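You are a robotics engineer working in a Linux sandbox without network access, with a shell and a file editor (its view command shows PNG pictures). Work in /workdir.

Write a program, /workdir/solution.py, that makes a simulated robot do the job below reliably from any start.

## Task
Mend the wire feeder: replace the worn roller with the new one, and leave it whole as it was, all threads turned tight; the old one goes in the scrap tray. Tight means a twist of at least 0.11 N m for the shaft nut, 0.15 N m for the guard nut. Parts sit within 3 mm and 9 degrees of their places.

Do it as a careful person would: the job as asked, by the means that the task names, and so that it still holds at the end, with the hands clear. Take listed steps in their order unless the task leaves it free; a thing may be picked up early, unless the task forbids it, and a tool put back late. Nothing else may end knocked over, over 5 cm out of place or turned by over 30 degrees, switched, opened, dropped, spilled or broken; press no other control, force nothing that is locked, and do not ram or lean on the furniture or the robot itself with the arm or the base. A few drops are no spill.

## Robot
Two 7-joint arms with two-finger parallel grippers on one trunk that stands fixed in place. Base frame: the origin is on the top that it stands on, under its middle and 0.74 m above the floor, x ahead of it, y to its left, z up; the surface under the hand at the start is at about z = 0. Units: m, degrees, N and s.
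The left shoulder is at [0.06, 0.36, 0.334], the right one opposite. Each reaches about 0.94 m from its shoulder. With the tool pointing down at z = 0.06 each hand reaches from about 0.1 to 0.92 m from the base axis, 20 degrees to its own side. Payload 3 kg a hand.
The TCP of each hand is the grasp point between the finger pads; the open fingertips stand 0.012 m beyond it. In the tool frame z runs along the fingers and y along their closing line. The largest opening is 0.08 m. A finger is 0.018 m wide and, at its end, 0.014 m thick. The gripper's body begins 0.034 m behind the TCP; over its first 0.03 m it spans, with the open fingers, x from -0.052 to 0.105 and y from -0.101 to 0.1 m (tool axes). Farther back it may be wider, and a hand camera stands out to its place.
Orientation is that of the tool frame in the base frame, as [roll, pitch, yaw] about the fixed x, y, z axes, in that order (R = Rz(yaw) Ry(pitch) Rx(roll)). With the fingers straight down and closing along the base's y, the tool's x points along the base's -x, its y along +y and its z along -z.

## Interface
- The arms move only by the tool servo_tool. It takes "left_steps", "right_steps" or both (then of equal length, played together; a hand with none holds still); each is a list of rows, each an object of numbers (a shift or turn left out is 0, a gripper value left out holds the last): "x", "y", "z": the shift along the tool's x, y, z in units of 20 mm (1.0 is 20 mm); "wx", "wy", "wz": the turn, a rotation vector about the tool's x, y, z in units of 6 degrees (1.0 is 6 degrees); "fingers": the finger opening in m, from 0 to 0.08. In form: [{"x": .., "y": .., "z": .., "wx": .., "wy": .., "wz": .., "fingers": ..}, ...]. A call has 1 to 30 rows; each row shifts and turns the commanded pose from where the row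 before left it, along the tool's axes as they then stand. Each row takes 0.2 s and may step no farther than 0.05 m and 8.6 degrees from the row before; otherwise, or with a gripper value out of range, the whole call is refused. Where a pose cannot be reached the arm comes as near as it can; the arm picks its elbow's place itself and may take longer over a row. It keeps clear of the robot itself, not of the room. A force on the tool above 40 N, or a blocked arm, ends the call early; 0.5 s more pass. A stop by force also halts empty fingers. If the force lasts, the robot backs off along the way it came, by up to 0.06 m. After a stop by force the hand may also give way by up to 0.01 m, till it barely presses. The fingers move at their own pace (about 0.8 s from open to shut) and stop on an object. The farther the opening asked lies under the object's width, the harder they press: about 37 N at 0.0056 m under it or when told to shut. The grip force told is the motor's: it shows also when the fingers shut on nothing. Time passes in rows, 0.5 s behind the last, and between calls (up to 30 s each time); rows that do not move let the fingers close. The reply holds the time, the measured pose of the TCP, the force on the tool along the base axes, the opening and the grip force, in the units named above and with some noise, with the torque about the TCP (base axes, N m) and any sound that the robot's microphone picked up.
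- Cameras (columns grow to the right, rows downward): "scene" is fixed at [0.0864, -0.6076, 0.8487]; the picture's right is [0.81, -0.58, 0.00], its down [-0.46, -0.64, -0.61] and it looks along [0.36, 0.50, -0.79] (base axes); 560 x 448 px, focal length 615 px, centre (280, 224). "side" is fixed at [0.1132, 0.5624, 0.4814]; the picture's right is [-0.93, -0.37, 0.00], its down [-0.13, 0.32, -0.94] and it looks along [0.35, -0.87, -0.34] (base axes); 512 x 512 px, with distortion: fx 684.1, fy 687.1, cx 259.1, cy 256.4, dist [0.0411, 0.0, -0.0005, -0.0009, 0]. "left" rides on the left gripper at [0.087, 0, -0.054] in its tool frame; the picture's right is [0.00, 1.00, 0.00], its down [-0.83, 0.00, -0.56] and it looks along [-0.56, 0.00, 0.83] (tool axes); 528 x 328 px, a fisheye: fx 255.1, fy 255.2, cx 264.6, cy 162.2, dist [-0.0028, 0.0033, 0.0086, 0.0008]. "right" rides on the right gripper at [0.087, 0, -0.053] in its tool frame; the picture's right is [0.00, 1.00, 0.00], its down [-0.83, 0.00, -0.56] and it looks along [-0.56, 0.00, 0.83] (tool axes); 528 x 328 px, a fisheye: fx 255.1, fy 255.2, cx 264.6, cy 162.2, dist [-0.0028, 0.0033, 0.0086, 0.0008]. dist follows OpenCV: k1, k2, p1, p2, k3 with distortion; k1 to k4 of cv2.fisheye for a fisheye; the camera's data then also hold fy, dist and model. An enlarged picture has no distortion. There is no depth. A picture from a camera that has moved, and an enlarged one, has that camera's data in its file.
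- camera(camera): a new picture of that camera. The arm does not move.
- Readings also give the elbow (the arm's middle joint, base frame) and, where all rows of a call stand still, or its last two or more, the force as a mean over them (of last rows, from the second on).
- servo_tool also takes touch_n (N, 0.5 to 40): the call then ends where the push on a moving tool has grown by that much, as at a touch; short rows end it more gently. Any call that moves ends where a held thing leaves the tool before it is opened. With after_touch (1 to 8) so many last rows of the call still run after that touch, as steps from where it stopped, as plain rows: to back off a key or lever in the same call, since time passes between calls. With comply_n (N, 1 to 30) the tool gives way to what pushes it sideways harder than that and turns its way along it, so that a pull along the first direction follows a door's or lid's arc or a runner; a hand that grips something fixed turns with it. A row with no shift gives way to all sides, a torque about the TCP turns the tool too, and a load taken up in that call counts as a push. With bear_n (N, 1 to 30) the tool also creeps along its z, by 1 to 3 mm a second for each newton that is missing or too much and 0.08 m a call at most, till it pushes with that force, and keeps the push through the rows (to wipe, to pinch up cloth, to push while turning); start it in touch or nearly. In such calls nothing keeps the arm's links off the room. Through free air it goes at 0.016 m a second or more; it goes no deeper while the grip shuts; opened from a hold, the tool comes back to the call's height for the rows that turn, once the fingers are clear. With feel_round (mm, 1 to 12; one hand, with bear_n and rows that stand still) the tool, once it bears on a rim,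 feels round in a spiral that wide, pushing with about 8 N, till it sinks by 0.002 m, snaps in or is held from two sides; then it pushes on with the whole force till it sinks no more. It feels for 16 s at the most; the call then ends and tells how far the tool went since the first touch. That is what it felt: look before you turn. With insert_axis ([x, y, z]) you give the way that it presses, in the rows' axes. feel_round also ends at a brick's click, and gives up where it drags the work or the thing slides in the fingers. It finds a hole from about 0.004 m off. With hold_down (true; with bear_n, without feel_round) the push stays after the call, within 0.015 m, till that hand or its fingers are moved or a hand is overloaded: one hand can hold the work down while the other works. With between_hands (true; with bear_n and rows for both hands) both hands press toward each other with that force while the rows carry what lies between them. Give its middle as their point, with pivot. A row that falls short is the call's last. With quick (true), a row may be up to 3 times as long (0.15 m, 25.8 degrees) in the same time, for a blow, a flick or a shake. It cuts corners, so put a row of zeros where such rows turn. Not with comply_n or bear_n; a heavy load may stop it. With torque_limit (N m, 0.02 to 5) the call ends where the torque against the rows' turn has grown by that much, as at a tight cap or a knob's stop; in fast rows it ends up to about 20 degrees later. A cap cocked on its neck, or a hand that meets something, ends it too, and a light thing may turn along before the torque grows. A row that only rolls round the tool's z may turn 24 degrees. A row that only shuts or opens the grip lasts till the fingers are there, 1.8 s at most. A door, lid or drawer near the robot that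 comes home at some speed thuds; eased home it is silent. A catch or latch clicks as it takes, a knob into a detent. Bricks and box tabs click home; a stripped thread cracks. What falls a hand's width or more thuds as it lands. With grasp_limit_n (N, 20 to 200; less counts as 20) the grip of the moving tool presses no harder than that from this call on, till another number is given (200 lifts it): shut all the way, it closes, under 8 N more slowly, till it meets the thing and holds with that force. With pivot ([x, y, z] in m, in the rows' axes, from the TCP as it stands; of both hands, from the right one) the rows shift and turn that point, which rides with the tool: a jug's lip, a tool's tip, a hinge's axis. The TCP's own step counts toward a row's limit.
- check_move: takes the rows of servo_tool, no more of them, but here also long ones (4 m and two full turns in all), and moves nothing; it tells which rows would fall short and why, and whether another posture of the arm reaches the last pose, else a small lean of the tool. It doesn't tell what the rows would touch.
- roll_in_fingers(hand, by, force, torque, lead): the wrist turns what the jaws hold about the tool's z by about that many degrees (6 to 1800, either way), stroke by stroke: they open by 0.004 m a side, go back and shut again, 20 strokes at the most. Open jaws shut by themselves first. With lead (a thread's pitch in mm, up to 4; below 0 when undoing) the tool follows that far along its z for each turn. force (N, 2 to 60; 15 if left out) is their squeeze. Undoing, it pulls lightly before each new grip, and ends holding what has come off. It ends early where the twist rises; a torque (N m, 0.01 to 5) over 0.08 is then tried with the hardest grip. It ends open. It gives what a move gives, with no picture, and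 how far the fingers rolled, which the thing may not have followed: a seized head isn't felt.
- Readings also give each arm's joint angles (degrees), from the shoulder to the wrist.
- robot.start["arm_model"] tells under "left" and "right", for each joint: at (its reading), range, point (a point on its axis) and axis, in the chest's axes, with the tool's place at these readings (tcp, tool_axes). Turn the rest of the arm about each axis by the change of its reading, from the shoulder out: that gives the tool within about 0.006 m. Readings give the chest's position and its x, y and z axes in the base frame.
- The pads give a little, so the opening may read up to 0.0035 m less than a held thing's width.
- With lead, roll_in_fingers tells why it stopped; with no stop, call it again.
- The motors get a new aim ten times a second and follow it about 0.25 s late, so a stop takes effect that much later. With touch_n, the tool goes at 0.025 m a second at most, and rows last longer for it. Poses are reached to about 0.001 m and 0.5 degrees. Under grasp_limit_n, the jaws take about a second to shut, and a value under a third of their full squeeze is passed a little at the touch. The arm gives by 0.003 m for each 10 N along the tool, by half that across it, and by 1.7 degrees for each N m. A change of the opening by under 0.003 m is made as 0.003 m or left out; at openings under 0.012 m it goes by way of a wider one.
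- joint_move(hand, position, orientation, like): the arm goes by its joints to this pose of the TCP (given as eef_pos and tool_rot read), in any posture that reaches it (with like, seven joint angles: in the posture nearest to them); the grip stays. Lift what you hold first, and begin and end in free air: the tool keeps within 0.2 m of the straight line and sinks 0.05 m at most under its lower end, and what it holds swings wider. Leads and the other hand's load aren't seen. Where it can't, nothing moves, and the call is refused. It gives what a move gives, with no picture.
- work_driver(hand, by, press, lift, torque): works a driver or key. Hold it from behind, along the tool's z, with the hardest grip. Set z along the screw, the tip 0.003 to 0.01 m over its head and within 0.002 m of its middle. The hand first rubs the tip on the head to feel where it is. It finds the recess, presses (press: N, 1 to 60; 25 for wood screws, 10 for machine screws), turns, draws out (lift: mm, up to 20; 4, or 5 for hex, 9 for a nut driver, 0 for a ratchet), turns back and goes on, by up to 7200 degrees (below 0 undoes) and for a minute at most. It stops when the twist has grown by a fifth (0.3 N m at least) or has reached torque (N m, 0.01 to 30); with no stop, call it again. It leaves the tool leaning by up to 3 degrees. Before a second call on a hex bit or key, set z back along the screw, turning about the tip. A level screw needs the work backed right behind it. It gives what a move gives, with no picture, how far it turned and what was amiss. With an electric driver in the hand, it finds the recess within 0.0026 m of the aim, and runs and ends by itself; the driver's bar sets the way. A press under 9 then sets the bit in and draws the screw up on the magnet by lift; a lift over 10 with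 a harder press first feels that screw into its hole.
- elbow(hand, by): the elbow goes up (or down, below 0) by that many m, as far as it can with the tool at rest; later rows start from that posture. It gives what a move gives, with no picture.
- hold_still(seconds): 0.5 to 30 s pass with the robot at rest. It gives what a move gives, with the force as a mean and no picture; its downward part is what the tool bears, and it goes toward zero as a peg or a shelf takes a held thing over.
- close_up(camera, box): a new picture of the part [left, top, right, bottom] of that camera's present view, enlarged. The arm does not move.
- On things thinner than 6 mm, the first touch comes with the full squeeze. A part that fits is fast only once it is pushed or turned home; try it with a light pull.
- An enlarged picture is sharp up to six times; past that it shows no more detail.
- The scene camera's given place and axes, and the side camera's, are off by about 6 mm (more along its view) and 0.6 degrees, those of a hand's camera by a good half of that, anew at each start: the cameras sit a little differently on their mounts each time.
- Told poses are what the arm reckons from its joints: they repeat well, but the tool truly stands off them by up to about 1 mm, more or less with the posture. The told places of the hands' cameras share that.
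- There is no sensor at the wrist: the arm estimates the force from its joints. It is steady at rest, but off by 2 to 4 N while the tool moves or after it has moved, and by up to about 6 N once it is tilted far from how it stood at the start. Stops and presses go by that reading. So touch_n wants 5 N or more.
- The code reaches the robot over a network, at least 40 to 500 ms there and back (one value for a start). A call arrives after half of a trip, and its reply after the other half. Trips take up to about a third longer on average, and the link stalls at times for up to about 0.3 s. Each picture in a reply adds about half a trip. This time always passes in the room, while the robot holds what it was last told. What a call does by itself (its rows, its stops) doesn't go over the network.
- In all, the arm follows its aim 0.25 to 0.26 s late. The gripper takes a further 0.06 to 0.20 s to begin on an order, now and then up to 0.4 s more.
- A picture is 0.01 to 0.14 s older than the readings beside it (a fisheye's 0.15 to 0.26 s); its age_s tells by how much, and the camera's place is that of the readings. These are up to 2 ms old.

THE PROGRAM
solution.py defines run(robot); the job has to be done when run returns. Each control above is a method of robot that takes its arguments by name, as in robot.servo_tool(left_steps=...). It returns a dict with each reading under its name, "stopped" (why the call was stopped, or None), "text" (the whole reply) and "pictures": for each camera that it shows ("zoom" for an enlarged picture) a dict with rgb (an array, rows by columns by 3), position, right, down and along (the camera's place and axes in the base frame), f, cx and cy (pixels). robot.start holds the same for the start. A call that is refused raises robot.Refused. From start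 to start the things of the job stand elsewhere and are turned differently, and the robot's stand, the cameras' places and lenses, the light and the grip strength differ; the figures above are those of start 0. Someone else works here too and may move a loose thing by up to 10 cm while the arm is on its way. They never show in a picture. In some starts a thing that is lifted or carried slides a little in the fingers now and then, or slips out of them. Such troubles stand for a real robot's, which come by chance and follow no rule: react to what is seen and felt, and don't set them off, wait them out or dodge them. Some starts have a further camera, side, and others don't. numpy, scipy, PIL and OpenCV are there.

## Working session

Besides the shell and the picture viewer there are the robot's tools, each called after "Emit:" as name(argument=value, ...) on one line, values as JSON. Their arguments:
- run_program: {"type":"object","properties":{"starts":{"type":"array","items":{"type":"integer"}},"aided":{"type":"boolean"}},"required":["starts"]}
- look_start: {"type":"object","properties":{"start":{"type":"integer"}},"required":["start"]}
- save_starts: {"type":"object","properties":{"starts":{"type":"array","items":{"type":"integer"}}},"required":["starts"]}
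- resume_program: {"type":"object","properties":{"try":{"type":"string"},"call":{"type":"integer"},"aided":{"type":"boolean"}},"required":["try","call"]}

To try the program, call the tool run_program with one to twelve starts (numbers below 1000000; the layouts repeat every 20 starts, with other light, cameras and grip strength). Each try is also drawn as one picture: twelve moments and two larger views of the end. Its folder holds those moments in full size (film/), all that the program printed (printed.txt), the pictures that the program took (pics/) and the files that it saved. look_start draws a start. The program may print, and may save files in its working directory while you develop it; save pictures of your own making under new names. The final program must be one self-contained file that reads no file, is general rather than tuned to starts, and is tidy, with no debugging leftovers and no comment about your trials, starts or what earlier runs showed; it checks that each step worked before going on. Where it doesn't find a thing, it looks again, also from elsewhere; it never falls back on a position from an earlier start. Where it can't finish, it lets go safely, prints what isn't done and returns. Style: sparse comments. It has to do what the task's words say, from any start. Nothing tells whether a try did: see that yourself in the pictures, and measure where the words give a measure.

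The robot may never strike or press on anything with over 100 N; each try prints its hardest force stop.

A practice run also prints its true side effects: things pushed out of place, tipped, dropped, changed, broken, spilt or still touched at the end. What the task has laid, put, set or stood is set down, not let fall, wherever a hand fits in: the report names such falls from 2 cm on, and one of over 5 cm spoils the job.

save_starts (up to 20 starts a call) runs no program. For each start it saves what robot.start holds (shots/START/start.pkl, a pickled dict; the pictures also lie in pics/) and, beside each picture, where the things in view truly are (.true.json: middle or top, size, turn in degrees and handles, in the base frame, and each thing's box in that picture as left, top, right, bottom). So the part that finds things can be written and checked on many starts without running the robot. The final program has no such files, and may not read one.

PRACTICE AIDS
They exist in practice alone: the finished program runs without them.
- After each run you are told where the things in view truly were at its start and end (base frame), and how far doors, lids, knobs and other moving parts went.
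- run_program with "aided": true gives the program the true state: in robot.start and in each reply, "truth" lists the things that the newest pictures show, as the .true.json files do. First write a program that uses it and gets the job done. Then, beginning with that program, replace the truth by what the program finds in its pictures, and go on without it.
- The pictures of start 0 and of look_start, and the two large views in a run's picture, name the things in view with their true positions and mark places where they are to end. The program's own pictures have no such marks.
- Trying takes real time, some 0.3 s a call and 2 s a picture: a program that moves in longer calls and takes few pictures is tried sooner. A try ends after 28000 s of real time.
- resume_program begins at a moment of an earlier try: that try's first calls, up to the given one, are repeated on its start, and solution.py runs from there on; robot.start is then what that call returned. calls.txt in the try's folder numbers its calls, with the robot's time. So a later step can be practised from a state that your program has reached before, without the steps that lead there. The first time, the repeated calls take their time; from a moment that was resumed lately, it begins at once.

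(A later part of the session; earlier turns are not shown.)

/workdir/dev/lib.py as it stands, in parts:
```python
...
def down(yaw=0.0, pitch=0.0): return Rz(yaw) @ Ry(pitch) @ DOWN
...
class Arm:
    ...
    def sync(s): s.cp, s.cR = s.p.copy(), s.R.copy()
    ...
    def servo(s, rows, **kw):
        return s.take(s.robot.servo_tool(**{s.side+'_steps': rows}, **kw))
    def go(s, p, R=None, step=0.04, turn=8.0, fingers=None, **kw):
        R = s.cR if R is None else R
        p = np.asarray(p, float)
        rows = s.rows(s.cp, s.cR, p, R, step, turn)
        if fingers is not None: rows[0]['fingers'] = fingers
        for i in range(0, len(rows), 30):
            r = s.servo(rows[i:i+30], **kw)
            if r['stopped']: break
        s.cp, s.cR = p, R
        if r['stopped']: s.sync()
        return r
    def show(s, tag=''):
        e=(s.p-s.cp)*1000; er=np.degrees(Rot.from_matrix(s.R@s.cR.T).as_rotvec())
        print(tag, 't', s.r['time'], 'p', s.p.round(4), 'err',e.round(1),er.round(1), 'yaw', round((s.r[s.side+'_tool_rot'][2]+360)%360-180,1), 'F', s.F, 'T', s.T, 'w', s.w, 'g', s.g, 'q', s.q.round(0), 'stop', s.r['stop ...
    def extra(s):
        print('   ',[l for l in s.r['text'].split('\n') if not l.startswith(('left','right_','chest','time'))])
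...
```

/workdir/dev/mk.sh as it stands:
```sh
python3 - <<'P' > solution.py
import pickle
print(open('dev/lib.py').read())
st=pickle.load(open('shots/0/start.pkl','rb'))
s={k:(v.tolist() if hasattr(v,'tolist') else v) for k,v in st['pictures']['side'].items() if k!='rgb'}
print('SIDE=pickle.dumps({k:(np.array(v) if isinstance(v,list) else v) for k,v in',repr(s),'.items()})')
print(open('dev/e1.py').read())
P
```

```bash
cd /workdir; python3 - <<'E'
s=open('dev/lib.py').read()
old=s[s.index("    def go(s, p, R=None"):s.index("    def show(s")]
new='''    def go(s, p, R=None, step=0.04, turn=8.0, fingers=None, **kw):
        R = s.cR if R is None else R
        p = np.asarray(p, float)
        rows = s.rows(s.cp, s.cR, p, R, step, turn)
        if fingers is not None: rows[0]['fingers'] = fingers
        for i in range(0, len(rows), 30):
            r = s.servo(rows[i:i+30], **kw)
            if r['stopped']: break
        s.cp, s.cR = p, R
        if r['stopped']: s.sync()
        elif np.linalg.norm(s.p-p)>0.005:
            print('SHORT',r['text']); s.sync()
        return r
'''
open('dev/lib.py','w').write(s.replace(old,new))
E
cat > dev/e1.py <<'E'
def run(robot):
    R = Arm(robot,'right'); L = Arm(robot,'left')
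    T={}
    def upd(r):
        for t in r.get('truth') or []:
            c=np.array(t.get('centre',t.get('top')))
            o=T.get(t['name'])
            if o is not None and t['name']!='new roller' and np.linalg.norm(c-o['c'])>0.003 and 'leaf' not in t['name'][:10].replace('spoon leaf','leaf'): print('  MOVED',r.get('time'),t['name'],o['c'],c)
            t['c']=c; T[t['name']]=t
    upd(robot.start)
    R.go([0.30,-0.62,0.38]); upd(R.r)
    n0=T['new roller']['c'].copy()
    S=T['worn roller']['c']
    L.go([S[0],S[1],0.3],down(-90)); upd(L.r)
    robot.camera(camera='left')
    spots=[np.array([0.22,-0.06,0]),np.array([0.2,0.04,0])]
    for k in range(5):
        c=T['new roller']['c']; yaw=-90
        if abs(c[0]-S[0]-0.012)<0.17 and c[1]>S[1]-0.12: yaw=0 if c[0]<S[0] else -180
        if k==0 and c[0]>S[0]+0.05: yaw=0
        L.go([c[0],c[1],0.17],down(yaw),fingers=0.06); upd(L.r); upd(robot.camera(camera='left'))
        c1=T['new roller']['c']
        if np.linalg.norm(c1-c)>0.003: print('  NEW MOVED (above)',c,c1); c=c1; L.go([c[0],c[1],0.17])
        if T['new roller']['tilt']>10: print('tilted',T['new roller']); break
        L.go([c[0],c[1],0.06]); upd(L.r)
        c1=T['new roller']['c']
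        if np.linalg.norm(c1-c)>0.003: print('  NEW MOVED (near)',c,c1); L.go([c[0],c[1],0.17]); continue
        L.go([c[0],c[1],0.017],step=0.01,touch_n=8); upd(L.r)
        c1=T['new roller']['c']
        if np.linalg.norm(c1-c)>0.003 or L.r['stopped']: print('  NEW MOVED (at)',c,c1,L.r['stopped']); L.go([c[0],c[1],0.17]); continue
        L.servo([{'fingers':0.0}],grasp_limit_n=40); upd(L.r)
        out=[]
        sp=spots[k%2]
        lost=False
        for p,y in [([c[0],c[1],0.08],yaw),([c[0],c[1],0.16],yaw),([S[0],S[1],0.16],-90),([S[0],S[1],0.13],-90),([sp[0],sp[1],0.16],-90),([sp[0],sp[1],0.03],-90)]:
            L.go(p,down(y)); upd(L.r); t=T['new roller']
            rel=L.R.T@(t['c']-L.p)*1000
            out.append('%s/%d'%(rel.round(0).astype(int).tolist(),t['tilt']))
            if L.r['stopped'] or L.w<0.03:
                print('  STOP',L.r['time'],L.r['stopped'],L.w,L.g,t['c'],t['tilt']); L.extra(); lost=True; break
        print(k,L.r['time'],' '.join(out))
        if not lost: L.go([sp[0],sp[1],0.012],step=0.001,touch_n=5)
        L.servo([{'fingers':0.06}]); L.go([L.cp[0],L.cp[1],0.25]); upd(robot.camera(camera='left'))
        if lost: print('   lies',T['new roller'])
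E
bash dev/mk.sh
```

```text
(no output)
```

Emit:
run_program(starts=[1,2,3,5,6,7,8,9,10,11,13,14], aided=true)

```text
start 1: the program ran to its end; ended at 40 s after 35 calls; force stops 5, the hardest at 88 N; side effects: none; picture: runs/010_start1/film.png
truly, at the start (base frame, m): new roller middle [0.208, -0.195, 0.008], turned -112.0 degrees; shaft collar middle [0.318, -0.23, 0.069], turned -90.0 degrees; pressure yoke middle [0.345, -0.23, 0.06], turned -90.0 degrees; roller guard middle [0.318, -0.23, 0.106], turned -90.0 degrees; shaft nut middle [0.318, -0.23, 0.082], turned -90.0 degrees; guard nut middle [0.318, -0.278, 0.109], turned -90.0 degrees; worn roller middle [0.318, -0.23, 0.057], turned -90.0 degrees; scrap top [0.273, -0.419, 0.004], turned -93.0 degrees; feeder leaflet middle [0.58, -0.18, 0.133], turned -94.0 degrees; spool nut middle [0.33, -0.1, 0.098], turned -90.0 degrees; wire spool middle [0.33, -0.1, 0.068], turned -90.0 degrees; scrap tray middle [0.273, -0.419, 0.015], turned -93.0 degrees; centre disc middle [0.425, 0.17, 0.014], turned 90.0 degrees; petal holder middle [0.425, 0.255, 0.019], turned -90.0 degrees
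truly, at the end (base frame, m): new roller middle [0.318, -0.229, 0.125], turned 157.0 degrees; shaft collar middle [0.318, -0.23, 0.069], turned -90.0 degrees; pressure yoke middle [0.345, -0.23, 0.06], turned -90.0 degrees; roller guard middle [0.318, -0.23, 0.106], turned -90.0 degrees; shaft nut middle [0.318, -0.23, 0.082], turned -90.0 degrees; guard nut middle [0.318, -0.278, 0.108], turned -91.0 degrees; worn roller middle [0.318, -0.23, 0.057], turned -90.0 degrees; scrap top [0.273, -0.419, 0.004], turned -93.0 degrees; spool nut middle [0.33, -0.1, 0.098], turned -90.0 degrees; wire spool middle [0.33, -0.1, 0.068], turned -90.0 degrees; scrap tray middle [0.273, -0.419, 0.015], turned -93.0 degrees; feeder leaflet middle [0.58, -0.18, 0.133], turned -94.0 degrees; stem sleeve middle [0.215, 0.16, 0.028], turned 90.0 degrees
  MOVED None stem sleeve [0.215 0.16  0.028] [0.215 0.215 0.028]
  MOVED 9.3 stem sleeve [0.215 0.215 0.028] [0.215 0.16  0.028]
  MOVED 9.3 stem sleeve [0.215 0.16  0.028] [0.215 0.215 0.028]
  MOVED 11.6 stem sleeve [0.215 0.215 0.028] [0.215 0.16  0.028]
  MOVED 11.6 stem sleeve [0.215 0.16  0.028] [0.215 0.215 0.028]
  MOVED 13.3 stem sleeve [0.215 0.215 0.028] [0.215 0.16  0.028]
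  MOVED 13.3 stem sleeve [0.215 0.16  0.028] [0.215 0.215 0.028]
  MOVED 14.4 stem sleeve [0.215 0.215 0.028] [0.215 0.16  0.028]
  MOVED 14.4 stem sleeve [0.215 0.16  0.028] [0.215 0.215 0.028]
  MOVED 15.4 stem sleeve [0.215 0.215 0.028] [0.215 0.16  0.028]
  MOVED 15.4 stem sleeve [0.215 0.16  0.028] [0.215 0.215 0.028]
  MOVED 18.3 stem sleeve [0.215 0.215 0.028] [0.215 0.16  0.028]
  STOP 19.4 stopped in row 1 (left hand): the force on the tool passed its limit at 40 N (the readings are from after the stop); the commanded pose is now the measured one 0.0348 34.7 [ 0.318 -0.229  0.125] 0
    ['stops so far: 1, the hardest at 40 N', 'stopped in row 1 (left hand): the force on the tool passed its limit at 40 N (the readings are from after the stop); the commanded pose is now the measured one']
0 19.4 [0, 0, 10]/0 [-1, 0, 10]/0 [-1, 0, 9]/0 [0, 0, 9]/0
   lies {'name': 'new roller', 'centre': [0.318, -0.229, 0.125], 'size': [0.038, 0.038, 0.016], 'yaw': 157.0, 'tilt': 0, 'foot_top_z': [0.117, 0.133], 'c': array([ 0.318, -0.229,  0.125])}
  NEW MOVED (at) [ 0.318 -0.229  0.125] [ 0.318 -0.229  0.125] stopped in row 1 (left hand): the force on the tool changed by as much as was asked; the commanded pose now lies on the row's line, as far along as the tool got
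  NEW MOVED (at) [ 0.318 -0.229  0.125] [ 0.318 -0.229  0.125] stopped in row 1 (left hand): the force on the tool changed by as much as was asked; the commanded pose now lies on the row's line, as far along as the tool got
  NEW MOVED (at) [ 0.318 -0.229  0.125] [ 0.318 -0.229  0.125] stopped in row 1 (left hand): the force on the tool changed by as much as was asked; the commanded pose now lies on the row's line, as far along as the tool got
  NEW MOVED (at) [ 0.318 -0.229  0.125] [ 0.318 -0.229  0.125] stopped in row 1 (left hand): the force on the tool changed by as much as was asked; the commanded pose now lies on the row's line, as far along as the tool got

start 2: the program ran to its end; ended at 153 s after 78 calls; force stops 0; side effects: none; picture: runs/010_start2/film.png
truly, at the start (base frame, m): new roller middle [0.257, -0.205, 0.008], turned -129.0 degrees; shaft collar middle [0.368, -0.23, 0.069], turned -90.0 degrees; pressure yoke middle [0.395, -0.23, 0.06], turned -90.0 degrees; roller guard middle [0.368, -0.23, 0.106], turned -90.0 degrees; shaft nut middle [0.368, -0.23, 0.082], turned -90.0 degrees; guard nut middle [0.368, -0.278, 0.109], turned -90.0 degrees; worn roller middle [0.368, -0.23, 0.057], turned -90.0 degrees; scrap top [0.247, -0.44, 0.004], turned 167.0 degrees; spool nut middle [0.38, -0.1, 0.098], turned -90.0 degrees; wire spool middle [0.38, -0.1, 0.068], turned -90.0 degrees; feeder leaflet middle [0.603, -0.194, 0.133], turned -91.0 degrees; scrap tray middle [0.247, -0.44, 0.015], turned 167.0 degrees; centre disc middle [0.475, 0.17, 0.014], turned 90.0 degrees
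truly, at the end (base frame, m): new roller middle [0.221, -0.061, 0.008], turned -29.0 degrees; shaft collar middle [0.368, -0.23, 0.069], turned -90.0 degrees; pressure yoke middle [0.395, -0.23, 0.06], turned -90.0 degrees; roller guard middle [0.368, -0.23, 0.106], turned -90.0 degrees; shaft nut middle [0.368, -0.23, 0.082], turned -90.0 degrees; guard nut middle [0.368, -0.278, 0.109], turned -90.0 degrees; worn roller middle [0.368, -0.23, 0.057], turned -90.0 degrees; scrap top [0.247, -0.44, 0.004], turned 167.0 degrees; spool nut middle [0.38, -0.1, 0.098], turned -90.0 degrees; wire spool middle [0.38, -0.1, 0.068], turned -90.0 degrees; stem sleeve middle [0.265, 0.16, 0.028], turned 90.0 degrees; stem sleeve middle [0.265, 0.215, 0.028], turned 90.0 degrees; spoon leaf middle [0.325, 0.232, 0.034], turned -90.0 degrees; stem parts board middle [0.375, 0.215, 0.011], turned -90.0 degrees; scrap tray middle [0.247, -0.44, 0.015], turned 167.0 degrees; centre disc middle [0.475, 0.17, 0.014], turned 90.0 degrees
7  0.028] [0.265 0.16  0.028]
  MOVED 105.4 stem sleeve [0.265 0.16  0.028] [0.265 0.215 0.028]
  MOVED 105.4 stem sleeve [0.265 0.215 0.028] [0.265 0.27  0.028]
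  MOVED 106.7 stem sleeve [0.265 0.27  0.028] [0.265 0.16  0.028]
  MOVED 106.7 stem sleeve [0.265 0.16  0.028] [0.265 0.215 0.028]
  MOVED 106.7 stem sleeve [0.265 0.215 0.028] [0.265 0.27  0.028]
  MOVED 110.0 stem sleeve [0.265 0.27  0.028] [0.265 0.16  0.028]
  MOVED 113.7 stem sleeve [0.265 0.16  0.028] [0.265 0.215 0.028]
  MOVED 113.7 stem sleeve [0.265 0.215 0.028] [0.265 0.27  0.028]
  MOVED 116.0 stem sleeve [0.265 0.27  0.028] [0.265 0.16  0.028]
  MOVED 116.0 stem sleeve [0.265 0.16  0.028] [0.265 0.215 0.028]
  MOVED 116.0 stem sleeve [0.265 0.215 0.028] [0.265 0.27  0.028]
3 116.0 [-1, 0, 8]/0 [0, 0, 8]/0 [-1, 0, 8]/0 [0, 1, 7]/0 [0, 0, 7]/0 [0, 0, 7]/0
  MOVED None stem sleeve [0.265 0.27  0.028] [0.265 0.16  0.028]
  MOVED None stem sleeve [0.265 0.16  0.028] [0.265 0.215 0.028]
  MOVED None stem sleeve [0.265 0.215 0.028] [0.265 0.27  0.028]
  MOVED 126.7 stem sleeve [0.265 0.27  0.028] [0.265 0.16  0.028]
  MOVED 126.7 stem sleeve [0.265 0.16  0.028] [0.265 0.215 0.028]
  MOVED 126.7 stem sleeve [0.265 0.215 0.028] [0.265 0.27  0.028]
  MOVED None stem sleeve [0.265 0.27  0.028] [0.265 0.16  0.028]
  MOVED None stem sleeve [0.265 0.16  0.028] [0.265 0.215 0.028]
  MOVED 129.2 stem sleeve [0.265 0.215 0.028] [0.265 0.16  0.028]
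  MOVED 129.2 stem sleeve [0.265 0.16  0.028] [0.265 0.215 0.028]
  MOVED 131.8 stem sleeve [0.265 0.215 0.028] [0.265 0.16  0.028]
  MOVED 131.8 stem sleeve [0.265 0.16  0.028] [0.265 0.215 0.028]
  MOVED 133.9 stem sleeve [0.265 0.215 0.028] [0.265 0.16  0.028]
  MOVED 133.9 stem sleeve [0.265 0.16  0.028] [0.265 0.215 0.028]
  MOVED 135.2 stem sleeve [0.265 0.215 0.028] [0.265 0.16  0.028]
  MOVED 135.2 stem sleeve [0.265 0.16  0.028] [0.265 0.215 0.028]
  MOVED 136.9 stem sleeve [0.265 0.215 0.028] [0.265 0.16  0.028]
  MOVED 136.9 stem sleeve [0.265 0.16  0.028] [0.265 0.215 0.028]
  MOVED 139.5 stem sleeve [0.265 0.215 0.028] [0.265 0.16  0.028]
  MOVED 142.7 stem sleeve [0.265 0.16  0.028] [0.265 0.215 0.028]
  MOVED 144.5 stem sleeve [0.265 0.215 0.028] [0.265 0.16  0.028]
  MOVED 144.5 stem sleeve [0.265 0.16  0.028] [0.265 0.215 0.028]
4 144.5 [-1, 0, 9]/0 [-1, 0, 8]/0 [-1, 0, 9]/0 [-1, 0, 8]/1 [0, 0, 8]/1 [-1, 0, 8]/1
  MOVED None stem sleeve [0.265 0.215 0.028] [0.265 0.16  0.028]
  MOVED None stem sleeve [0.265 0.16  0.028] [0.265 0.215 0.028]

start 3: the program ran to its end; ended at 35 s after 28 calls; force stops 5, the hardest at 40 N; side effects: none; picture: runs/010_start3/film.png
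truly, at the start (base frame, m): new roller middle [0.383, -0.279, 0.008], turned -130.0 degrees; shaft collar middle [0.368, -0.13, 0.069], turned -90.0 degrees; pressure yoke middle [0.395, -0.13, 0.06], turned -90.0 degrees; roller guard middle [0.368, -0.13, 0.106], turned -90.0 degrees; shaft nut middle [0.368, -0.13, 0.082], turned -90.0 degrees; guard nut middle [0.368, -0.178, 0.109], turned -90.0 degrees; worn roller middle [0.368, -0.13, 0.057], turned -90.0 degrees; scrap top [0.235, -0.213, 0.004], turned 22.0 degrees; feeder leaflet middle [0.628, -0.114, 0.133], turned -91.0 degrees; spool nut middle [0.38, 0.0, 0.098], turned -90.0 degrees; wire spool middle [0.38, 0.0, 0.068], turned -90.0 degrees
truly, at the end (base frame, m): new roller middle [0.383, -0.279, 0.008], turned -130.0 degrees; shaft collar middle [0.368, -0.13, 0.069], turned -90.0 degrees; pressure yoke middle [0.395, -0.13, 0.06], turned -90.0 degrees; roller guard middle [0.368, -0.13, 0.106], turned -90.0 degrees; shaft nut middle [0.368, -0.13, 0.082], turned -90.0 degrees; guard nut middle [0.368, -0.178, 0.109], turned -90.0 degrees; worn roller middle [0.368, -0.13, 0.057], turned -90.0 degrees; scrap top [0.235, -0.213, 0.004], turned 22.0 degrees; scrap tray middle [0.235, -0.213, 0.015], turned 22.0 degrees; spool nut middle [0.38, 0.0, 0.098], turned -90.0 degrees; wire spool middle [0.38, 0.0, 0.068], turned -90.0 degrees; feeder leaflet middle [0.628, -0.114, 0.133], turned -91.0 degrees
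  NEW MOVED (at) [ 0.383 -0.279  0.008] [ 0.383 -0.279  0.008] stopped in row 2 (left hand): the force on the tool changed by as much as was asked; the commanded pose now lies on the row's line, as far along as the tool got
  NEW MOVED (at) [ 0.383 -0.279  0.008] [ 0.383 -0.279  0.008] stopped in row 2 (left hand): the force on the tool changed by as much as was asked; the commanded pose now lies on the row's line, as far along as the tool got
  NEW MOVED (at) [ 0.383 -0.279  0.008] [ 0.383 -0.279  0.008] stopped in row 2 (left hand): the force on the tool changed by as much as was asked; the commanded pose now lies on the row's line, as far along as the tool got
  NEW MOVED (at) [ 0.383 -0.279  0.008] [ 0.383 -0.279  0.008] stopped in row 2 (left hand): the force on the tool changed by as much as was asked; the commanded pose now lies on the row's line, as far along as the tool got
  NEW MOVED (at) [ 0.383 -0.279  0.008] [ 0.383 -0.279  0.008] stopped in row 2 (left hand): the force on the tool changed by as much as was asked; the commanded pose now lies on the row's line, as far along as the tool got

start 5: the program ran to its end; ended at 37 s after 35 calls; force stops 5, the hardest at 68 N; side effects: none; picture: runs/010_start5/film.png
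truly, at the start (base frame, m): new roller middle [0.2, -0.186, 0.008], turned -96.0 degrees; shaft collar middle [0.368, -0.13, 0.069], turned -90.0 degrees; pressure yoke middle [0.395, -0.13, 0.06], turned -90.0 degrees; roller guard middle [0.368, -0.13, 0.106], turned -90.0 degrees; shaft nut middle [0.368, -0.13, 0.082], turned -90.0 degrees; guard nut middle [0.368, -0.178, 0.109], turned -90.0 degrees; worn roller middle [0.368, -0.13, 0.057], turned -90.0 degrees; scrap top [0.406, -0.324, 0.004], turned 86.0 degrees; feeder leaflet middle [0.617, -0.069, 0.133], turned -91.0 degrees; spool nut middle [0.38, 0.0, 0.098], turned -90.0 degrees; wire spool middle [0.38, 0.0, 0.068], turned -90.0 degrees; scrap tray middle [0.406, -0.324, 0.015], turned 86.0 degrees; centre disc middle [0.475, 0.27, 0.014], turned 90.0 degrees; petal holder middle [0.475, 0.355, 0.019], turned -90.0 degrees; stem parts board middle [0.375, 0.315, 0.011], turned -90.0 degrees; spoon leaf middle [0.395, 0.332, 0.034], turned -90.0 degrees
truly, at the end (base frame, m): new roller middle [0.368, -0.129, 0.125], turned -96.0 degrees; shaft collar middle [0.368, -0.13, 0.069], turned -90.0 degrees; pressure yoke middle [0.395, -0.13, 0.06], turned -90.0 degrees; roller guard middle [0.368, -0.13, 0.106], turned -90.0 degrees; shaft nut middle [0.368, -0.13, 0.082], turned -90.0 degrees; guard nut middle [0.368, -0.178, 0.108], turned -91.0 degrees; worn roller middle [0.368, -0.13, 0.057], turned -90.0 degrees; scrap top [0.406, -0.324, 0.004], turned 86.0 degrees; spool nut middle [0.38, 0.0, 0.098], turned -90.0 degrees; wire spool middle [0.38, 0.0, 0.068], turned -90.0 degrees; scrap tray middle [0.406, -0.324, 0.015], turned 86.0 degrees; feeder leaflet middle [0.617, -0.069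, 0.133], turned -91.0 degrees; stem sleeve middle [0.265, 0.26, 0.028], turned 90.0 degrees
  STOP 16.7 stopped in row 1 (left hand): the force on the tool passed its limit at 40 N (the readings are from after the stop); the commanded pose is now the measured one 0.0372 30.3 [ 0.368 -0.129  0.125] 0
    ['stops so far: 1, the hardest at 40 N', 'stopped in row 1 (left hand): the force on the tool passed its limit at 40 N (the readings are from after the stop); the commanded pose is now the measured one']
0 16.7 [0, 1, 9]/0 [1, 0, 9]/0 [1, 1, 9]/0 [1, 0, 8]/0
   lies {'name': 'new roller', 'centre': [0.368, -0.129, 0.125], 'size': [0.038, 0.038, 0.016], 'yaw': -96.0, 'tilt': 0, 'foot_top_z': [0.117, 0.133], 'c': array([ 0.368, -0.129,  0.125])}
  NEW MOVED (at) [ 0.368 -0.129  0.125] [ 0.368 -0.129  0.125] stopped in row 1 (left hand): the force on the tool changed by as much as was asked; the commanded pose now lies on the row's line, as far along as the tool got
  NEW MOVED (at) [ 0.368 -0.129  0.125] [ 0.368 -0.129  0.125] stopped in row 1 (left hand): the force on the tool changed by as much as was asked; the commanded pose now lies on the row's line, as far along as the tool got
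  NEW MOVED (at) [ 0.368 -0.129  0.125] [ 0.368 -0.129  0.125] stopped in row 1 (left hand): the force on the tool changed by as much as was asked; the commanded pose now lies on the row's line, as far along as the tool got
  NEW MOVED (at) [ 0.368 -0.129  0.125] [ 0.368 -0.129  0.125] stopped in row 1 (left hand): the force on the tool changed by as much as was asked; the commanded pose now lies on the row's line, as far along as the tool got

start 6: the program ran to its end; ended at 121 s after 65 calls; force stops 2, the hardest at 40 N; side effects: none; picture: runs/010_start6/film.png
truly, at the start (base frame, m): new roller middle [0.185, -0.142, 0.008], turned -163.0 degrees; shaft collar middle [0.368, -0.13, 0.069], turned -90.0 degrees; pressure yoke middle [0.395, -0.13, 0.06], turned -90.0 degrees; roller guard middle [0.368, -0.13, 0.106], turned -90.0 degrees; shaft nut middle [0.368, -0.13, 0.082], turned -90.0 degrees; guard nut middle [0.368, -0.178, 0.109], turned -90.0 degrees; worn roller middle [0.368, -0.13, 0.057], turned -90.0 degrees; scrap top [0.356, -0.325, 0.004], turned 48.0 degrees; spool nut middle [0.38, 0.0, 0.098], turned -90.0 degrees; scrap tray middle [0.356, -0.325, 0.015], turned 48.0 degrees; feeder leaflet middle [0.587, -0.114, 0.133], turned -77.0 degrees; wire spool middle [0.38, 0.0, 0.068], turned -90.0 degrees; centre disc middle [0.475, 0.27, 0.014], turned 90.0 degrees
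truly, at the end (base frame, m): new roller middle [0.369, -0.13, 0.125], turned 23.0 degrees; shaft collar middle [0.368, -0.13, 0.069], turned -90.0 degrees; pressure yoke middle [0.395, -0.13, 0.06], turned -90.0 degrees; roller guard middle [0.368, -0.13, 0.106], turned -90.0 degrees; shaft nut middle [0.368, -0.13, 0.082], turned -90.0 degrees; guard nut middle [0.368, -0.178, 0.108], turned -90.0 degrees; worn roller middle [0.368, -0.13, 0.057], turned -90.0 degrees; scrap top [0.356, -0.325, 0.004], turned 48.0 degrees; spool nut middle [0.38, 0.0, 0.098], turned -90.0 degrees; wire spool middle [0.38, 0.0, 0.068], turned -90.0 degrees; feeder leaflet middle [0.587, -0.114, 0.133], turned -77.0 degrees; scrap tray middle [0.356, -0.325, 0.015], turned 48.0 degrees; stem sleeve middle [0.265, 0.26, 0.028], turned 90.0 degrees; centre disc middle [0.475, 0.27, 0.014], turned 90.0 degrees
0.26  0.028] [0.265 0.315 0.028]
  MOVED 74.7 stem sleeve [0.265 0.315 0.028] [0.265 0.26  0.028]
  MOVED 74.7 stem sleeve [0.265 0.26  0.028] [0.265 0.315 0.028]
  MOVED 77.6 stem sleeve [0.265 0.315 0.028] [0.265 0.26  0.028]
  MOVED 80.7 stem sleeve [0.265 0.26  0.028] [0.265 0.315 0.028]
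  MOVED 82.5 stem sleeve [0.265 0.315 0.028] [0.265 0.26  0.028]
  MOVED 82.5 stem sleeve [0.265 0.26  0.028] [0.265 0.315 0.028]
2 82.5 [0, 0, 9]/0 [1, 0, 9]/0 [1, 0, 9]/0 [1, 0, 8]/0 [1, 0, 8]/0 [1, 0, 8]/0
  MOVED None stem sleeve [0.265 0.315 0.028] [0.265 0.26  0.028]
  MOVED None stem sleeve [0.265 0.26  0.028] [0.265 0.315 0.028]
  MOVED 95.2 stem sleeve [0.265 0.315 0.028] [0.265 0.26  0.028]
  MOVED 95.2 stem sleeve [0.265 0.26  0.028] [0.265 0.315 0.028]
  MOVED None stem sleeve [0.265 0.315 0.028] [0.265 0.26  0.028]
  MOVED None stem sleeve [0.265 0.26  0.028] [0.265 0.315 0.028]
  MOVED 97.4 stem sleeve [0.265 0.315 0.028] [0.265 0.26  0.028]
  MOVED 97.4 stem sleeve [0.265 0.26  0.028] [0.265 0.315 0.028]
  MOVED 100.0 stem sleeve [0.265 0.315 0.028] [0.265 0.26  0.028]
  MOVED 100.0 stem sleeve [0.265 0.26  0.028] [0.265 0.315 0.028]
  MOVED 101.7 stem sleeve [0.265 0.315 0.028] [0.265 0.26  0.028]
  MOVED 101.7 stem sleeve [0.265 0.26  0.028] [0.265 0.315 0.028]
  MOVED 103.0 stem sleeve [0.265 0.315 0.028] [0.265 0.26  0.028]
  MOVED 103.0 stem sleeve [0.265 0.26  0.028] [0.265 0.315 0.028]
  MOVED 104.3 stem sleeve [0.265 0.315 0.028] [0.265 0.26  0.028]
  MOVED 104.3 stem sleeve [0.265 0.26  0.028] [0.265 0.315 0.028]
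  MOVED 107.6 stem sleeve [0.265 0.315 0.028] [0.265 0.26  0.028]
  STOP 109.0 stopped in row 1 (left hand): the force on the tool passed its limit at 40 N (the readings are from after the stop); the commanded pose is now the measured one 0.035 35.7 [ 0.369 -0.13   0.125] 0
    ['stops so far: 1, the hardest at 40 N', 'stopped in row 1 (left hand): the force on the tool passed its limit at 40 N (the readings are from after the stop); the commanded pose is now the measured one']
3 109.0 [1, 1, 8]/0 [0, 1, 7]/0 [0, 0, 7]/0 [1, 0, 6]/0
   lies {'name': 'new roller', 'centre': [0.369, -0.13, 0.125], 'size': [0.038, 0.038, 0.016], 'yaw': 23.0, 'tilt': 0, 'foot_top_z': [0.117, 0.133], 'c': array([ 0.369, -0.13 ,  0.125])}
  NEW MOVED (at) [ 0.369 -0.13   0.125] [ 0.369 -0.13   0.125] stopped in row 1 (left hand): the force on the tool changed by as much as was asked; the commanded pose now lies on the row's line, as far along as the tool got

start 7: the program ran to its end; ended at 85 s after 55 calls; force stops 3, the hardest at 40 N; side effects: none; picture: runs/010_start7/film.png
truly, at the start (base frame, m): new roller middle [0.282, -0.353, 0.008], turned 31.0 degrees; shaft collar middle [0.368, -0.13, 0.069], turned -90.0 degrees; pressure yoke middle [0.395, -0.13, 0.06], turned -90.0 degrees; roller guard middle [0.368, -0.13, 0.106], turned -90.0 degrees; shaft nut middle [0.368, -0.13, 0.082], turned -90.0 degrees; guard nut middle [0.368, -0.178, 0.109], turned -90.0 degrees; worn roller middle [0.368, -0.13, 0.057], turned -90.0 degrees; scrap top [0.408, -0.329, 0.004], turned -96.0 degrees; spool nut middle [0.38, 0.0, 0.098], turned -90.0 degrees; wire spool middle [0.38, 0.0, 0.068], turned -90.0 degrees; feeder leaflet middle [0.636, -0.154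, 0.133], turned -88.0 degrees; scrap tray middle [0.408, -0.329, 0.015], turned -96.0 degrees; centre disc middle [0.475, 0.27, 0.014], turned 90.0 degrees
truly, at the end (base frame, m): new roller middle [0.368, -0.131, 0.125], turned -68.0 degrees; shaft collar middle [0.368, -0.13, 0.069], turned -90.0 degrees; pressure yoke middle [0.395, -0.13, 0.06], turned -90.0 degrees; roller guard middle [0.368, -0.13, 0.106], turned -90.0 degrees; shaft nut middle [0.368, -0.13, 0.082], turned -90.0 degrees; guard nut middle [0.368, -0.178, 0.109], turned -90.0 degrees; worn roller middle [0.368, -0.13, 0.057], turned -90.0 degrees; scrap top [0.408, -0.329, 0.004], turned -96.0 degrees; spool nut middle [0.38, 0.0, 0.098], turned -90.0 degrees; wire spool middle [0.38, 0.0, 0.068], turned -90.0 degrees; scrap tray middle [0.408, -0.329, 0.015], turned -96.0 degrees; feeder leaflet middle [0.636, -0.154, 0.133], turned -88.0 degrees; stem sleeve middle [0.265, 0.26, 0.028], turned 90.0 degrees; centre disc middle [0.475, 0.27, 0.014], turned 90.0 degrees
0 24.2 [0, 0, 8]/0 [0, 0, 8]/0 [0, -1, 9]/0 [0, 0, 7]/0 [1, 0, 6]/0 [0, -1, 6]/0
  MOVED None stem sleeve [0.265 0.26  0.028] [0.265 0.315 0.028]
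  MOVED 36.4 stem sleeve [0.265 0.315 0.028] [0.265 0.26  0.028]
  MOVED 36.4 stem sleeve [0.265 0.26  0.028] [0.265 0.315 0.028]
  MOVED 38.8 stem sleeve [0.265 0.315 0.028] [0.265 0.26  0.028]
  MOVED 38.8 stem sleeve [0.265 0.26  0.028] [0.265 0.315 0.028]
  MOVED 40.7 stem sleeve [0.265 0.315 0.028] [0.265 0.26  0.028]
  MOVED 40.7 stem sleeve [0.265 0.26  0.028] [0.265 0.315 0.028]
  MOVED 41.9 stem sleeve [0.265 0.315 0.028] [0.265 0.26  0.028]
  MOVED 41.9 stem sleeve [0.265 0.26  0.028] [0.265 0.315 0.028]
  MOVED 43.0 stem sleeve [0.265 0.315 0.028] [0.265 0.26  0.028]
  MOVED 43.0 stem sleeve [0.265 0.26  0.028] [0.265 0.315 0.028]
  MOVED 46.1 stem sleeve [0.265 0.315 0.028] [0.265 0.26  0.028]
  MOVED 49.2 stem sleeve [0.265 0.26  0.028] [0.265 0.315 0.028]
  MOVED 49.2 stem sleeve [0.265 0.315 0.028] [0.265 0.37  0.028]
  MOVED 50.7 stem sleeve [0.265 0.37  0.028] [0.265 0.26  0.028]
  MOVED 50.7 stem sleeve [0.265 0.26  0.028] [0.265 0.315 0.028]
  MOVED 50.7 stem sleeve [0.265 0.315 0.028] [0.265 0.37  0.028]
1 50.7 [0, 0, 8]/0 [0, 0, 8]/0 [-1, 0, 7]/0 [0, 0, 7]/0 [0, 0, 6]/0 [0, 0, 7]/0
  MOVED None stem sleeve [0.265 0.37  0.028] [0.265 0.26  0.028]
  STOP 70.5 stopped in row 1 (left hand): the force on the tool passed its limit at 40 N (the readings are from after the stop); the commanded pose is now the measured one 0.0349 39.5 [ 0.367 -0.131  0.125] 0
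    ['stops so far: 1, the hardest at 40 N', 'stopped in row 1 (left hand): the force on the tool passed its limit at 40 N (the readings are from after the stop); the commanded pose is now the measured one']
2 70.5 [0, 0, 9]/0 [0, 0, 8]/0 [0, -1, 9]/0 [0, -1, 8]/0
   lies {'name': 'new roller', 'centre': [0.368, -0.131, 0.125], 'size': [0.038, 0.038, 0.016], 'yaw': -68.0, 'tilt': 0, 'foot_top_z': [0.117, 0.133], 'c': array([ 0.368, -0.131,  0.125])}
  NEW MOVED (at) [ 0.368 -0.131  0.125] [ 0.368 -0.131  0.125] stopped in row 1 (left hand): the force on the tool changed by as much as was asked; the commanded pose now lies on the row's line, as far along as the tool got
  NEW MOVED (at) [ 0.368 -0.131  0.125] [ 0.368 -0.131  0.125] stopped in row 1 (left hand): the force on the tool changed by as much as was asked; the commanded pose now lies on the row's line, as far along as the tool got

start 8: the program ran to its end; ended at 40 s after 35 calls; force stops 5, the hardest at 40 N; side effects: none; picture: runs/010_start8/film.png
truly, at the start (base frame, m): new roller middle [0.257, -0.166, 0.008], turned 91.0 degrees; shaft collar middle [0.368, -0.13, 0.069], turned -90.0 degrees; pressure yoke middle [0.395, -0.13, 0.06], turned -90.0 degrees; roller guard middle [0.368, -0.13, 0.106], turned -90.0 degrees; shaft nut middle [0.368, -0.13, 0.082], turned -90.0 degrees; guard nut middle [0.368, -0.178, 0.109], turned -90.0 degrees; worn roller middle [0.368, -0.13, 0.057], turned -90.0 degrees; scrap top [0.43, -0.339, 0.004], turned -88.0 degrees; feeder leaflet middle [0.623, -0.002, 0.133], turned -91.0 degrees; spool nut middle [0.38, 0.0, 0.098], turned -90.0 degrees; wire spool middle [0.38, 0.0, 0.068], turned -90.0 degrees; centre disc middle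 [0.475, 0.27, 0.014], turned 90.0 degrees; scrap tray middle [0.43, -0.339, 0.015], turned -88.0 degrees
truly, at the end (base frame, m): new roller middle [0.367, -0.13, 0.125], turned 2.0 degrees; shaft collar middle [0.368, -0.13, 0.069], turned -90.0 degrees; pressure yoke middle [0.395, -0.13, 0.06], turned -90.0 degrees; roller guard middle [0.368, -0.13, 0.106], turned -90.0 degrees; shaft nut middle [0.368, -0.13, 0.082], turned -90.0 degrees; guard nut middle [0.368, -0.178, 0.108], turned -91.0 degrees; worn roller middle [0.368, -0.13, 0.057], turned -90.0 degrees; scrap top [0.43, -0.339, 0.004], turned -88.0 degrees; spool nut middle [0.38, 0.0, 0.098], turned -90.0 degrees; wire spool middle [0.38, 0.0, 0.068], turned -90.0 degrees; scrap tray middle [0.43, -0.339, 0.015], turned -88.0 degrees; feeder leaflet middle [0.623, -0.002, 0.133], turned -91.0 degrees; stem sleeve middle [0.265, 0.26, 0.028], turned 90.0 degrees; centre disc middle [0.475, 0.27, 0.014], turned 90.0 degrees
  STOP 19.2 stopped in row 1 (left hand): the force on the tool passed its limit at 40 N (the readings are from after the stop); the commanded pose is now the measured one 0.0374 40.8 [ 0.367 -0.13   0.125] 0
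    ['stops so far: 1, the hardest at 40 N', 'stopped in row 1 (left hand): the force on the tool passed its limit at 40 N (the readings are from after the stop); the commanded pose is now the measured one']
0 19.2 [-1, 0, 9]/0 [0, 0, 9]/0 [-1, 0, 9]/0 [0, 0, 8]/0
   lies {'name': 'new roller', 'centre': [0.367, -0.13, 0.125], 'size': [0.038, 0.038, 0.016], 'yaw': 2.0, 'tilt': 0, 'foot_top_z': [0.117, 0.133], 'c': array([ 0.367, -0.13 ,  0.125])}
  NEW MOVED (at) [ 0.367 -0.13   0.125] [ 0.367 -0.13   0.125] stopped in row 1 (left hand): the force on the tool changed by as much as was asked; the commanded pose now lies on the row's line, as far along as the tool got
  NEW MOVED (at) [ 0.367 -0.13   0.125] [ 0.367 -0.13   0.125] stopped in row 1 (left hand): the force on the tool changed by as much as was asked; the commanded pose now lies on the row's line, as far along as the tool got
  NEW MOVED (at) [ 0.367 -0.13   0.125] [ 0.367 -0.13   0.125] stopped in row 1 (left hand): the force on the tool changed by as much as was asked; the commanded pose now lies on the row's line, as far along as the tool got
  NEW MOVED (at) [ 0.367 -0.13   0.125] [ 0.367 -0.13   0.125] stopped in row 1 (left hand): the force on the tool changed by as much as was asked; the commanded pose now lies on the row's line, as far along as the tool got

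start 9: the program ran to its end; ended at 135 s after 78 calls; force stops 0; side effects: none; picture: runs/010_start9/film.png
truly, at the start (base frame, m): new roller middle [0.299, -0.373, 0.008], turned -8.0 degrees; shaft collar middle [0.368, -0.18, 0.069], turned -90.0 degrees; pressure yoke middle [0.395, -0.18, 0.06], turned -90.0 degrees; roller guard middle [0.368, -0.18, 0.106], turned -90.0 degrees; shaft nut middle [0.368, -0.18, 0.082], turned -90.0 degrees; guard nut middle [0.368, -0.228, 0.109], turned -90.0 degrees; worn roller middle [0.368, -0.18, 0.057], turned -90.0 degrees; scrap top [0.482, -0.386, 0.004], turned -58.0 degrees; spool nut middle [0.38, -0.05, 0.098], turned -90.0 degrees; feeder leaflet middle [0.611, -0.084, 0.133], turned -88.0 degrees; wire spool middle [0.38, -0.05, 0.068], turned -90.0 degrees; scrap tray middle [0.482, -0.386, 0.015], turned -58.0 degrees
truly, at the end (base frame, m): new roller middle [0.22, -0.059, 0.008], turned 158.0 degrees; shaft collar middle [0.368, -0.18, 0.069], turned -90.0 degrees; pressure yoke middle [0.395, -0.18, 0.06], turned -90.0 degrees; roller guard middle [0.368, -0.18, 0.106], turned -90.0 degrees; shaft nut middle [0.368, -0.18, 0.082], turned -90.0 degrees; guard nut middle [0.368, -0.228, 0.109], turned -90.0 degrees; worn roller middle [0.368, -0.18, 0.057], turned -90.0 degrees; scrap top [0.482, -0.386, 0.004], turned -58.0 degrees; spool nut middle [0.38, -0.05, 0.098], turned -90.0 degrees; wire spool middle [0.38, -0.05, 0.068], turned -90.0 degrees; stem sleeve middle [0.265, 0.21, 0.028], turned 90.0 degrees; stem sleeve middle [0.265, 0.265, 0.028], turned 90.0 degrees; feeder leaflet middle [0.611, -0.084, 0.133], turned -88.0 degrees; spoon leaf middle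 [0.325, 0.282, 0.034], turned -90.0 degrees; stem parts board middle [0.375, 0.265, 0.011], turned -90.0 degrees; stem sleeve middle [0.265, 0.32, 0.028], turned 90.0 degrees
5 0.32  0.028] [0.265 0.21  0.028]
  MOVED 102.2 stem sleeve [0.265 0.21  0.028] [0.265 0.265 0.028]
  MOVED 102.2 stem sleeve [0.265 0.265 0.028] [0.265 0.32  0.028]
3 102.2 [-1, 0, 8]/0 [-1, 0, 8]/0 [-1, 0, 8]/0 [0, 0, 7]/0 [-1, 0, 7]/0 [0, 0, 7]/0
  MOVED None stem sleeve [0.265 0.32  0.028] [0.265 0.21  0.028]
  MOVED None stem sleeve [0.265 0.21  0.028] [0.265 0.265 0.028]
  MOVED None stem sleeve [0.265 0.265 0.028] [0.265 0.32  0.028]
  MOVED 111.6 stem sleeve [0.265 0.32  0.028] [0.265 0.21  0.028]
  MOVED 111.6 stem sleeve [0.265 0.21  0.028] [0.265 0.265 0.028]
  MOVED 111.6 stem sleeve [0.265 0.265 0.028] [0.265 0.32  0.028]
  MOVED None stem sleeve [0.265 0.32  0.028] [0.265 0.21  0.028]
  MOVED None stem sleeve [0.265 0.21  0.028] [0.265 0.265 0.028]
  MOVED None stem sleeve [0.265 0.265 0.028] [0.265 0.32  0.028]
  MOVED 113.6 stem sleeve [0.265 0.32  0.028] [0.265 0.21  0.028]
  MOVED 113.6 stem sleeve [0.265 0.21  0.028] [0.265 0.265 0.028]
  MOVED 113.6 stem sleeve [0.265 0.265 0.028] [0.265 0.32  0.028]
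  MOVED 116.1 stem sleeve [0.265 0.32  0.028] [0.265 0.21  0.028]
  MOVED 116.1 stem sleeve [0.265 0.21  0.028] [0.265 0.265 0.028]
  MOVED 116.1 stem sleeve [0.265 0.265 0.028] [0.265 0.32  0.028]
  MOVED 117.7 stem sleeve [0.265 0.32  0.028] [0.265 0.21  0.028]
  MOVED 117.7 stem sleeve [0.265 0.21  0.028] [0.265 0.265 0.028]
  MOVED 117.7 stem sleeve [0.265 0.265 0.028] [0.265 0.32  0.028]
  MOVED 119.2 stem sleeve [0.265 0.32  0.028] [0.265 0.21  0.028]
  MOVED 119.2 stem sleeve [0.265 0.21  0.028] [0.265 0.265 0.028]
  MOVED 119.2 stem sleeve [0.265 0.265 0.028] [0.265 0.32  0.028]
  MOVED 120.7 stem sleeve [0.265 0.32  0.028] [0.265 0.21  0.028]
  MOVED 120.7 stem sleeve [0.265 0.21  0.028] [0.265 0.265 0.028]
  MOVED 120.7 stem sleeve [0.265 0.265 0.028] [0.265 0.32  0.028]
  MOVED 122.8 stem sleeve [0.265 0.32  0.028] [0.265 0.21  0.028]
  MOVED 126.0 stem sleeve [0.265 0.21  0.028] [0.265 0.265 0.028]
  MOVED 126.0 stem sleeve [0.265 0.265 0.028] [0.265 0.32  0.028]
  MOVED 127.5 stem sleeve [0.265 0.32  0.028] [0.265 0.21  0.028]
  MOVED 127.5 stem sleeve [0.265 0.21  0.028] [0.265 0.265 0.028]
  MOVED 127.5 stem sleeve [0.265 0.265 0.028] [0.265 0.32  0.028]
4 127.5 [1, 0, 9]/0 [1, 1, 9]/0 [0, 0, 9]/0 [1, 0, 8]/0 [1, 0, 8]/0 [1, 0, 8]/0
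  MOVED None stem sleeve [0.265 0.32  0.028] [0.265 0.21  0.028]
  MOVED None stem sleeve [0.265 0.21  0.028] [0.265 0.265 0.028]
  MOVED None stem sleeve [0.265 0.265 0.028] [0.265 0.32  0.028]

start 10: the program ran to its end; ended at 59 s after 44 calls; force stops 0; side effects: none; picture: runs/010_start10/film.png
truly, at the start (base frame, m): new roller middle [0.38, -0.301, 0.008], turned 132.0 degrees; shaft collar middle [0.368, -0.13, 0.069], turned -90.0 degrees; pressure yoke middle [0.395, -0.13, 0.06], turned -90.0 degrees; roller guard middle [0.368, -0.13, 0.106], turned -90.0 degrees; shaft nut middle [0.368, -0.13, 0.082], turned -90.0 degrees; guard nut middle [0.368, -0.178, 0.109], turned -90.0 degrees; worn roller middle [0.368, -0.13, 0.057], turned -90.0 degrees; scrap top [0.258, -0.31, 0.004], turned -4.0 degrees; feeder leaflet middle [0.585, -0.07, 0.133], turned -78.0 degrees; spool nut middle [0.38, 0.0, 0.098], turned -90.0 degrees; wire spool middle [0.38, 0.0, 0.068], turned -90.0 degrees; scrap tray middle [0.258, -0.31, 0.015], turned -4.0 degrees
truly, at the end (base frame, m): new roller middle [0.362, -0.391, 0.008], turned 125.0 degrees; shaft collar middle [0.368, -0.13, 0.069], turned -90.0 degrees; pressure yoke middle [0.395, -0.13, 0.06], turned -90.0 degrees; roller guard middle [0.368, -0.13, 0.106], turned -90.0 degrees; shaft nut middle [0.368, -0.13, 0.082], turned -90.0 degrees; guard nut middle [0.368, -0.178, 0.109], turned -90.0 degrees; worn roller middle [0.368, -0.13, 0.057], turned -90.0 degrees; scrap top [0.258, -0.31, 0.004], turned -4.0 degrees; scrap tray middle [0.258, -0.31, 0.015], turned -4.0 degrees; spool nut middle [0.38, 0.0, 0.098], turned -90.0 degrees; feeder leaflet middle [0.585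, -0.07, 0.133], turned -78.0 degrees; wire spool middle [0.38, 0.0, 0.068], turned -90.0 degrees
0, -179.9]
right_ft_force: [-0.5, 0.8, -0.2]
right_wrist_torque: [0.1, -0.03, -0.13]
right_grip_width: 0.0799
right_grasp_force: 0.0
right_joint angles: [-19.3, -40.5, -23.5, 145.8, -15.7, 72.9, -32.9]
right_elbow: [-0.0899, -0.3421, 0.6229]
left joints allow a turn about the tool's z of: [190.0, -140.0]
chest position: [0.0001, 0.0001, 0.3341]
chest axes: [[1.0, 0.0, 0.0], [0.0, 1.0, 0.0], [0.0, 0.0, 1.0]]
SHORT time: 52.8
left_eef_pos: [0.3606, -0.3876, 0.0807]
left_tool_rot: [-179.8, 0.1, 89.8]
left_ft_force: [0.8, -1.2, 0.6]
left_wrist_torque: [0.01, 0.13, 0.15]
left_grip_width: 0.0594
left_grasp_force: 0.1
left_joint angles: [68.7, 80.7, -2.5, 23.7, 2.7, 75.6, -22.6]
left_elbow: [0.1821, 0.058, 0.3039]
left hand out of reach, approached as far as the arm can: row 4 (row 4: the arm is stretched; short by 0.01 m and 0.0 degrees)
right_eef_pos: [0.2994, -0.6206, 0.3794]
right_tool_rot: [180.0, 0.0, -179.9]
right_ft_force: [-0.4, 0.7, -0.2]
right_wrist_torque: [0.11, -0.04, -0.13]
right_grip_width: 0.0799
right_grasp_force: 0.0
right_joint angles: [-19.3, -40.5, -23.5, 145.8, -15.7, 72.9, -33.0]
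right_elbow: [-0.0899, -0.3421, 0.6229]
left joints allow a turn about the tool's z of: [190.0, -140.0]
chest position: [0.0001, 0.0001, 0.3341]
chest axes: [[1.0, 0.0, 0.0], [0.0, 1.0, 0.0], [0.0, 0.0, 1.0]]
  STOP 55.2 None 0.0 21.4 [ 0.362 -0.391  0.008] 0
    []
4 55.2 [-3, 2, 73]/0
SHORT time: 58.3
left_eef_pos: [0.36, -0.3855, 0.2056]
left_tool_rot: [179.9, 0.2, 89.8]
left_ft_force: [-1.1, -1.7, -0.1]
left_wrist_torque: [0.12, -0.07, 0.14]
left_grip_width: 0.0597
left_grasp_force: 0.0
left_joint angles: [68.3, 71.4, -0.7, 22.6, 0.6, 85.7, -22.2]
left_elbow: [0.1819, 0.058, 0.357]
left hand out of reach, approached as far as the arm can: row 4 (row 4: the arm is stretched; short by 0.012 m and 0.0 degrees)
right_eef_pos: [0.2994, -0.6206, 0.3794]
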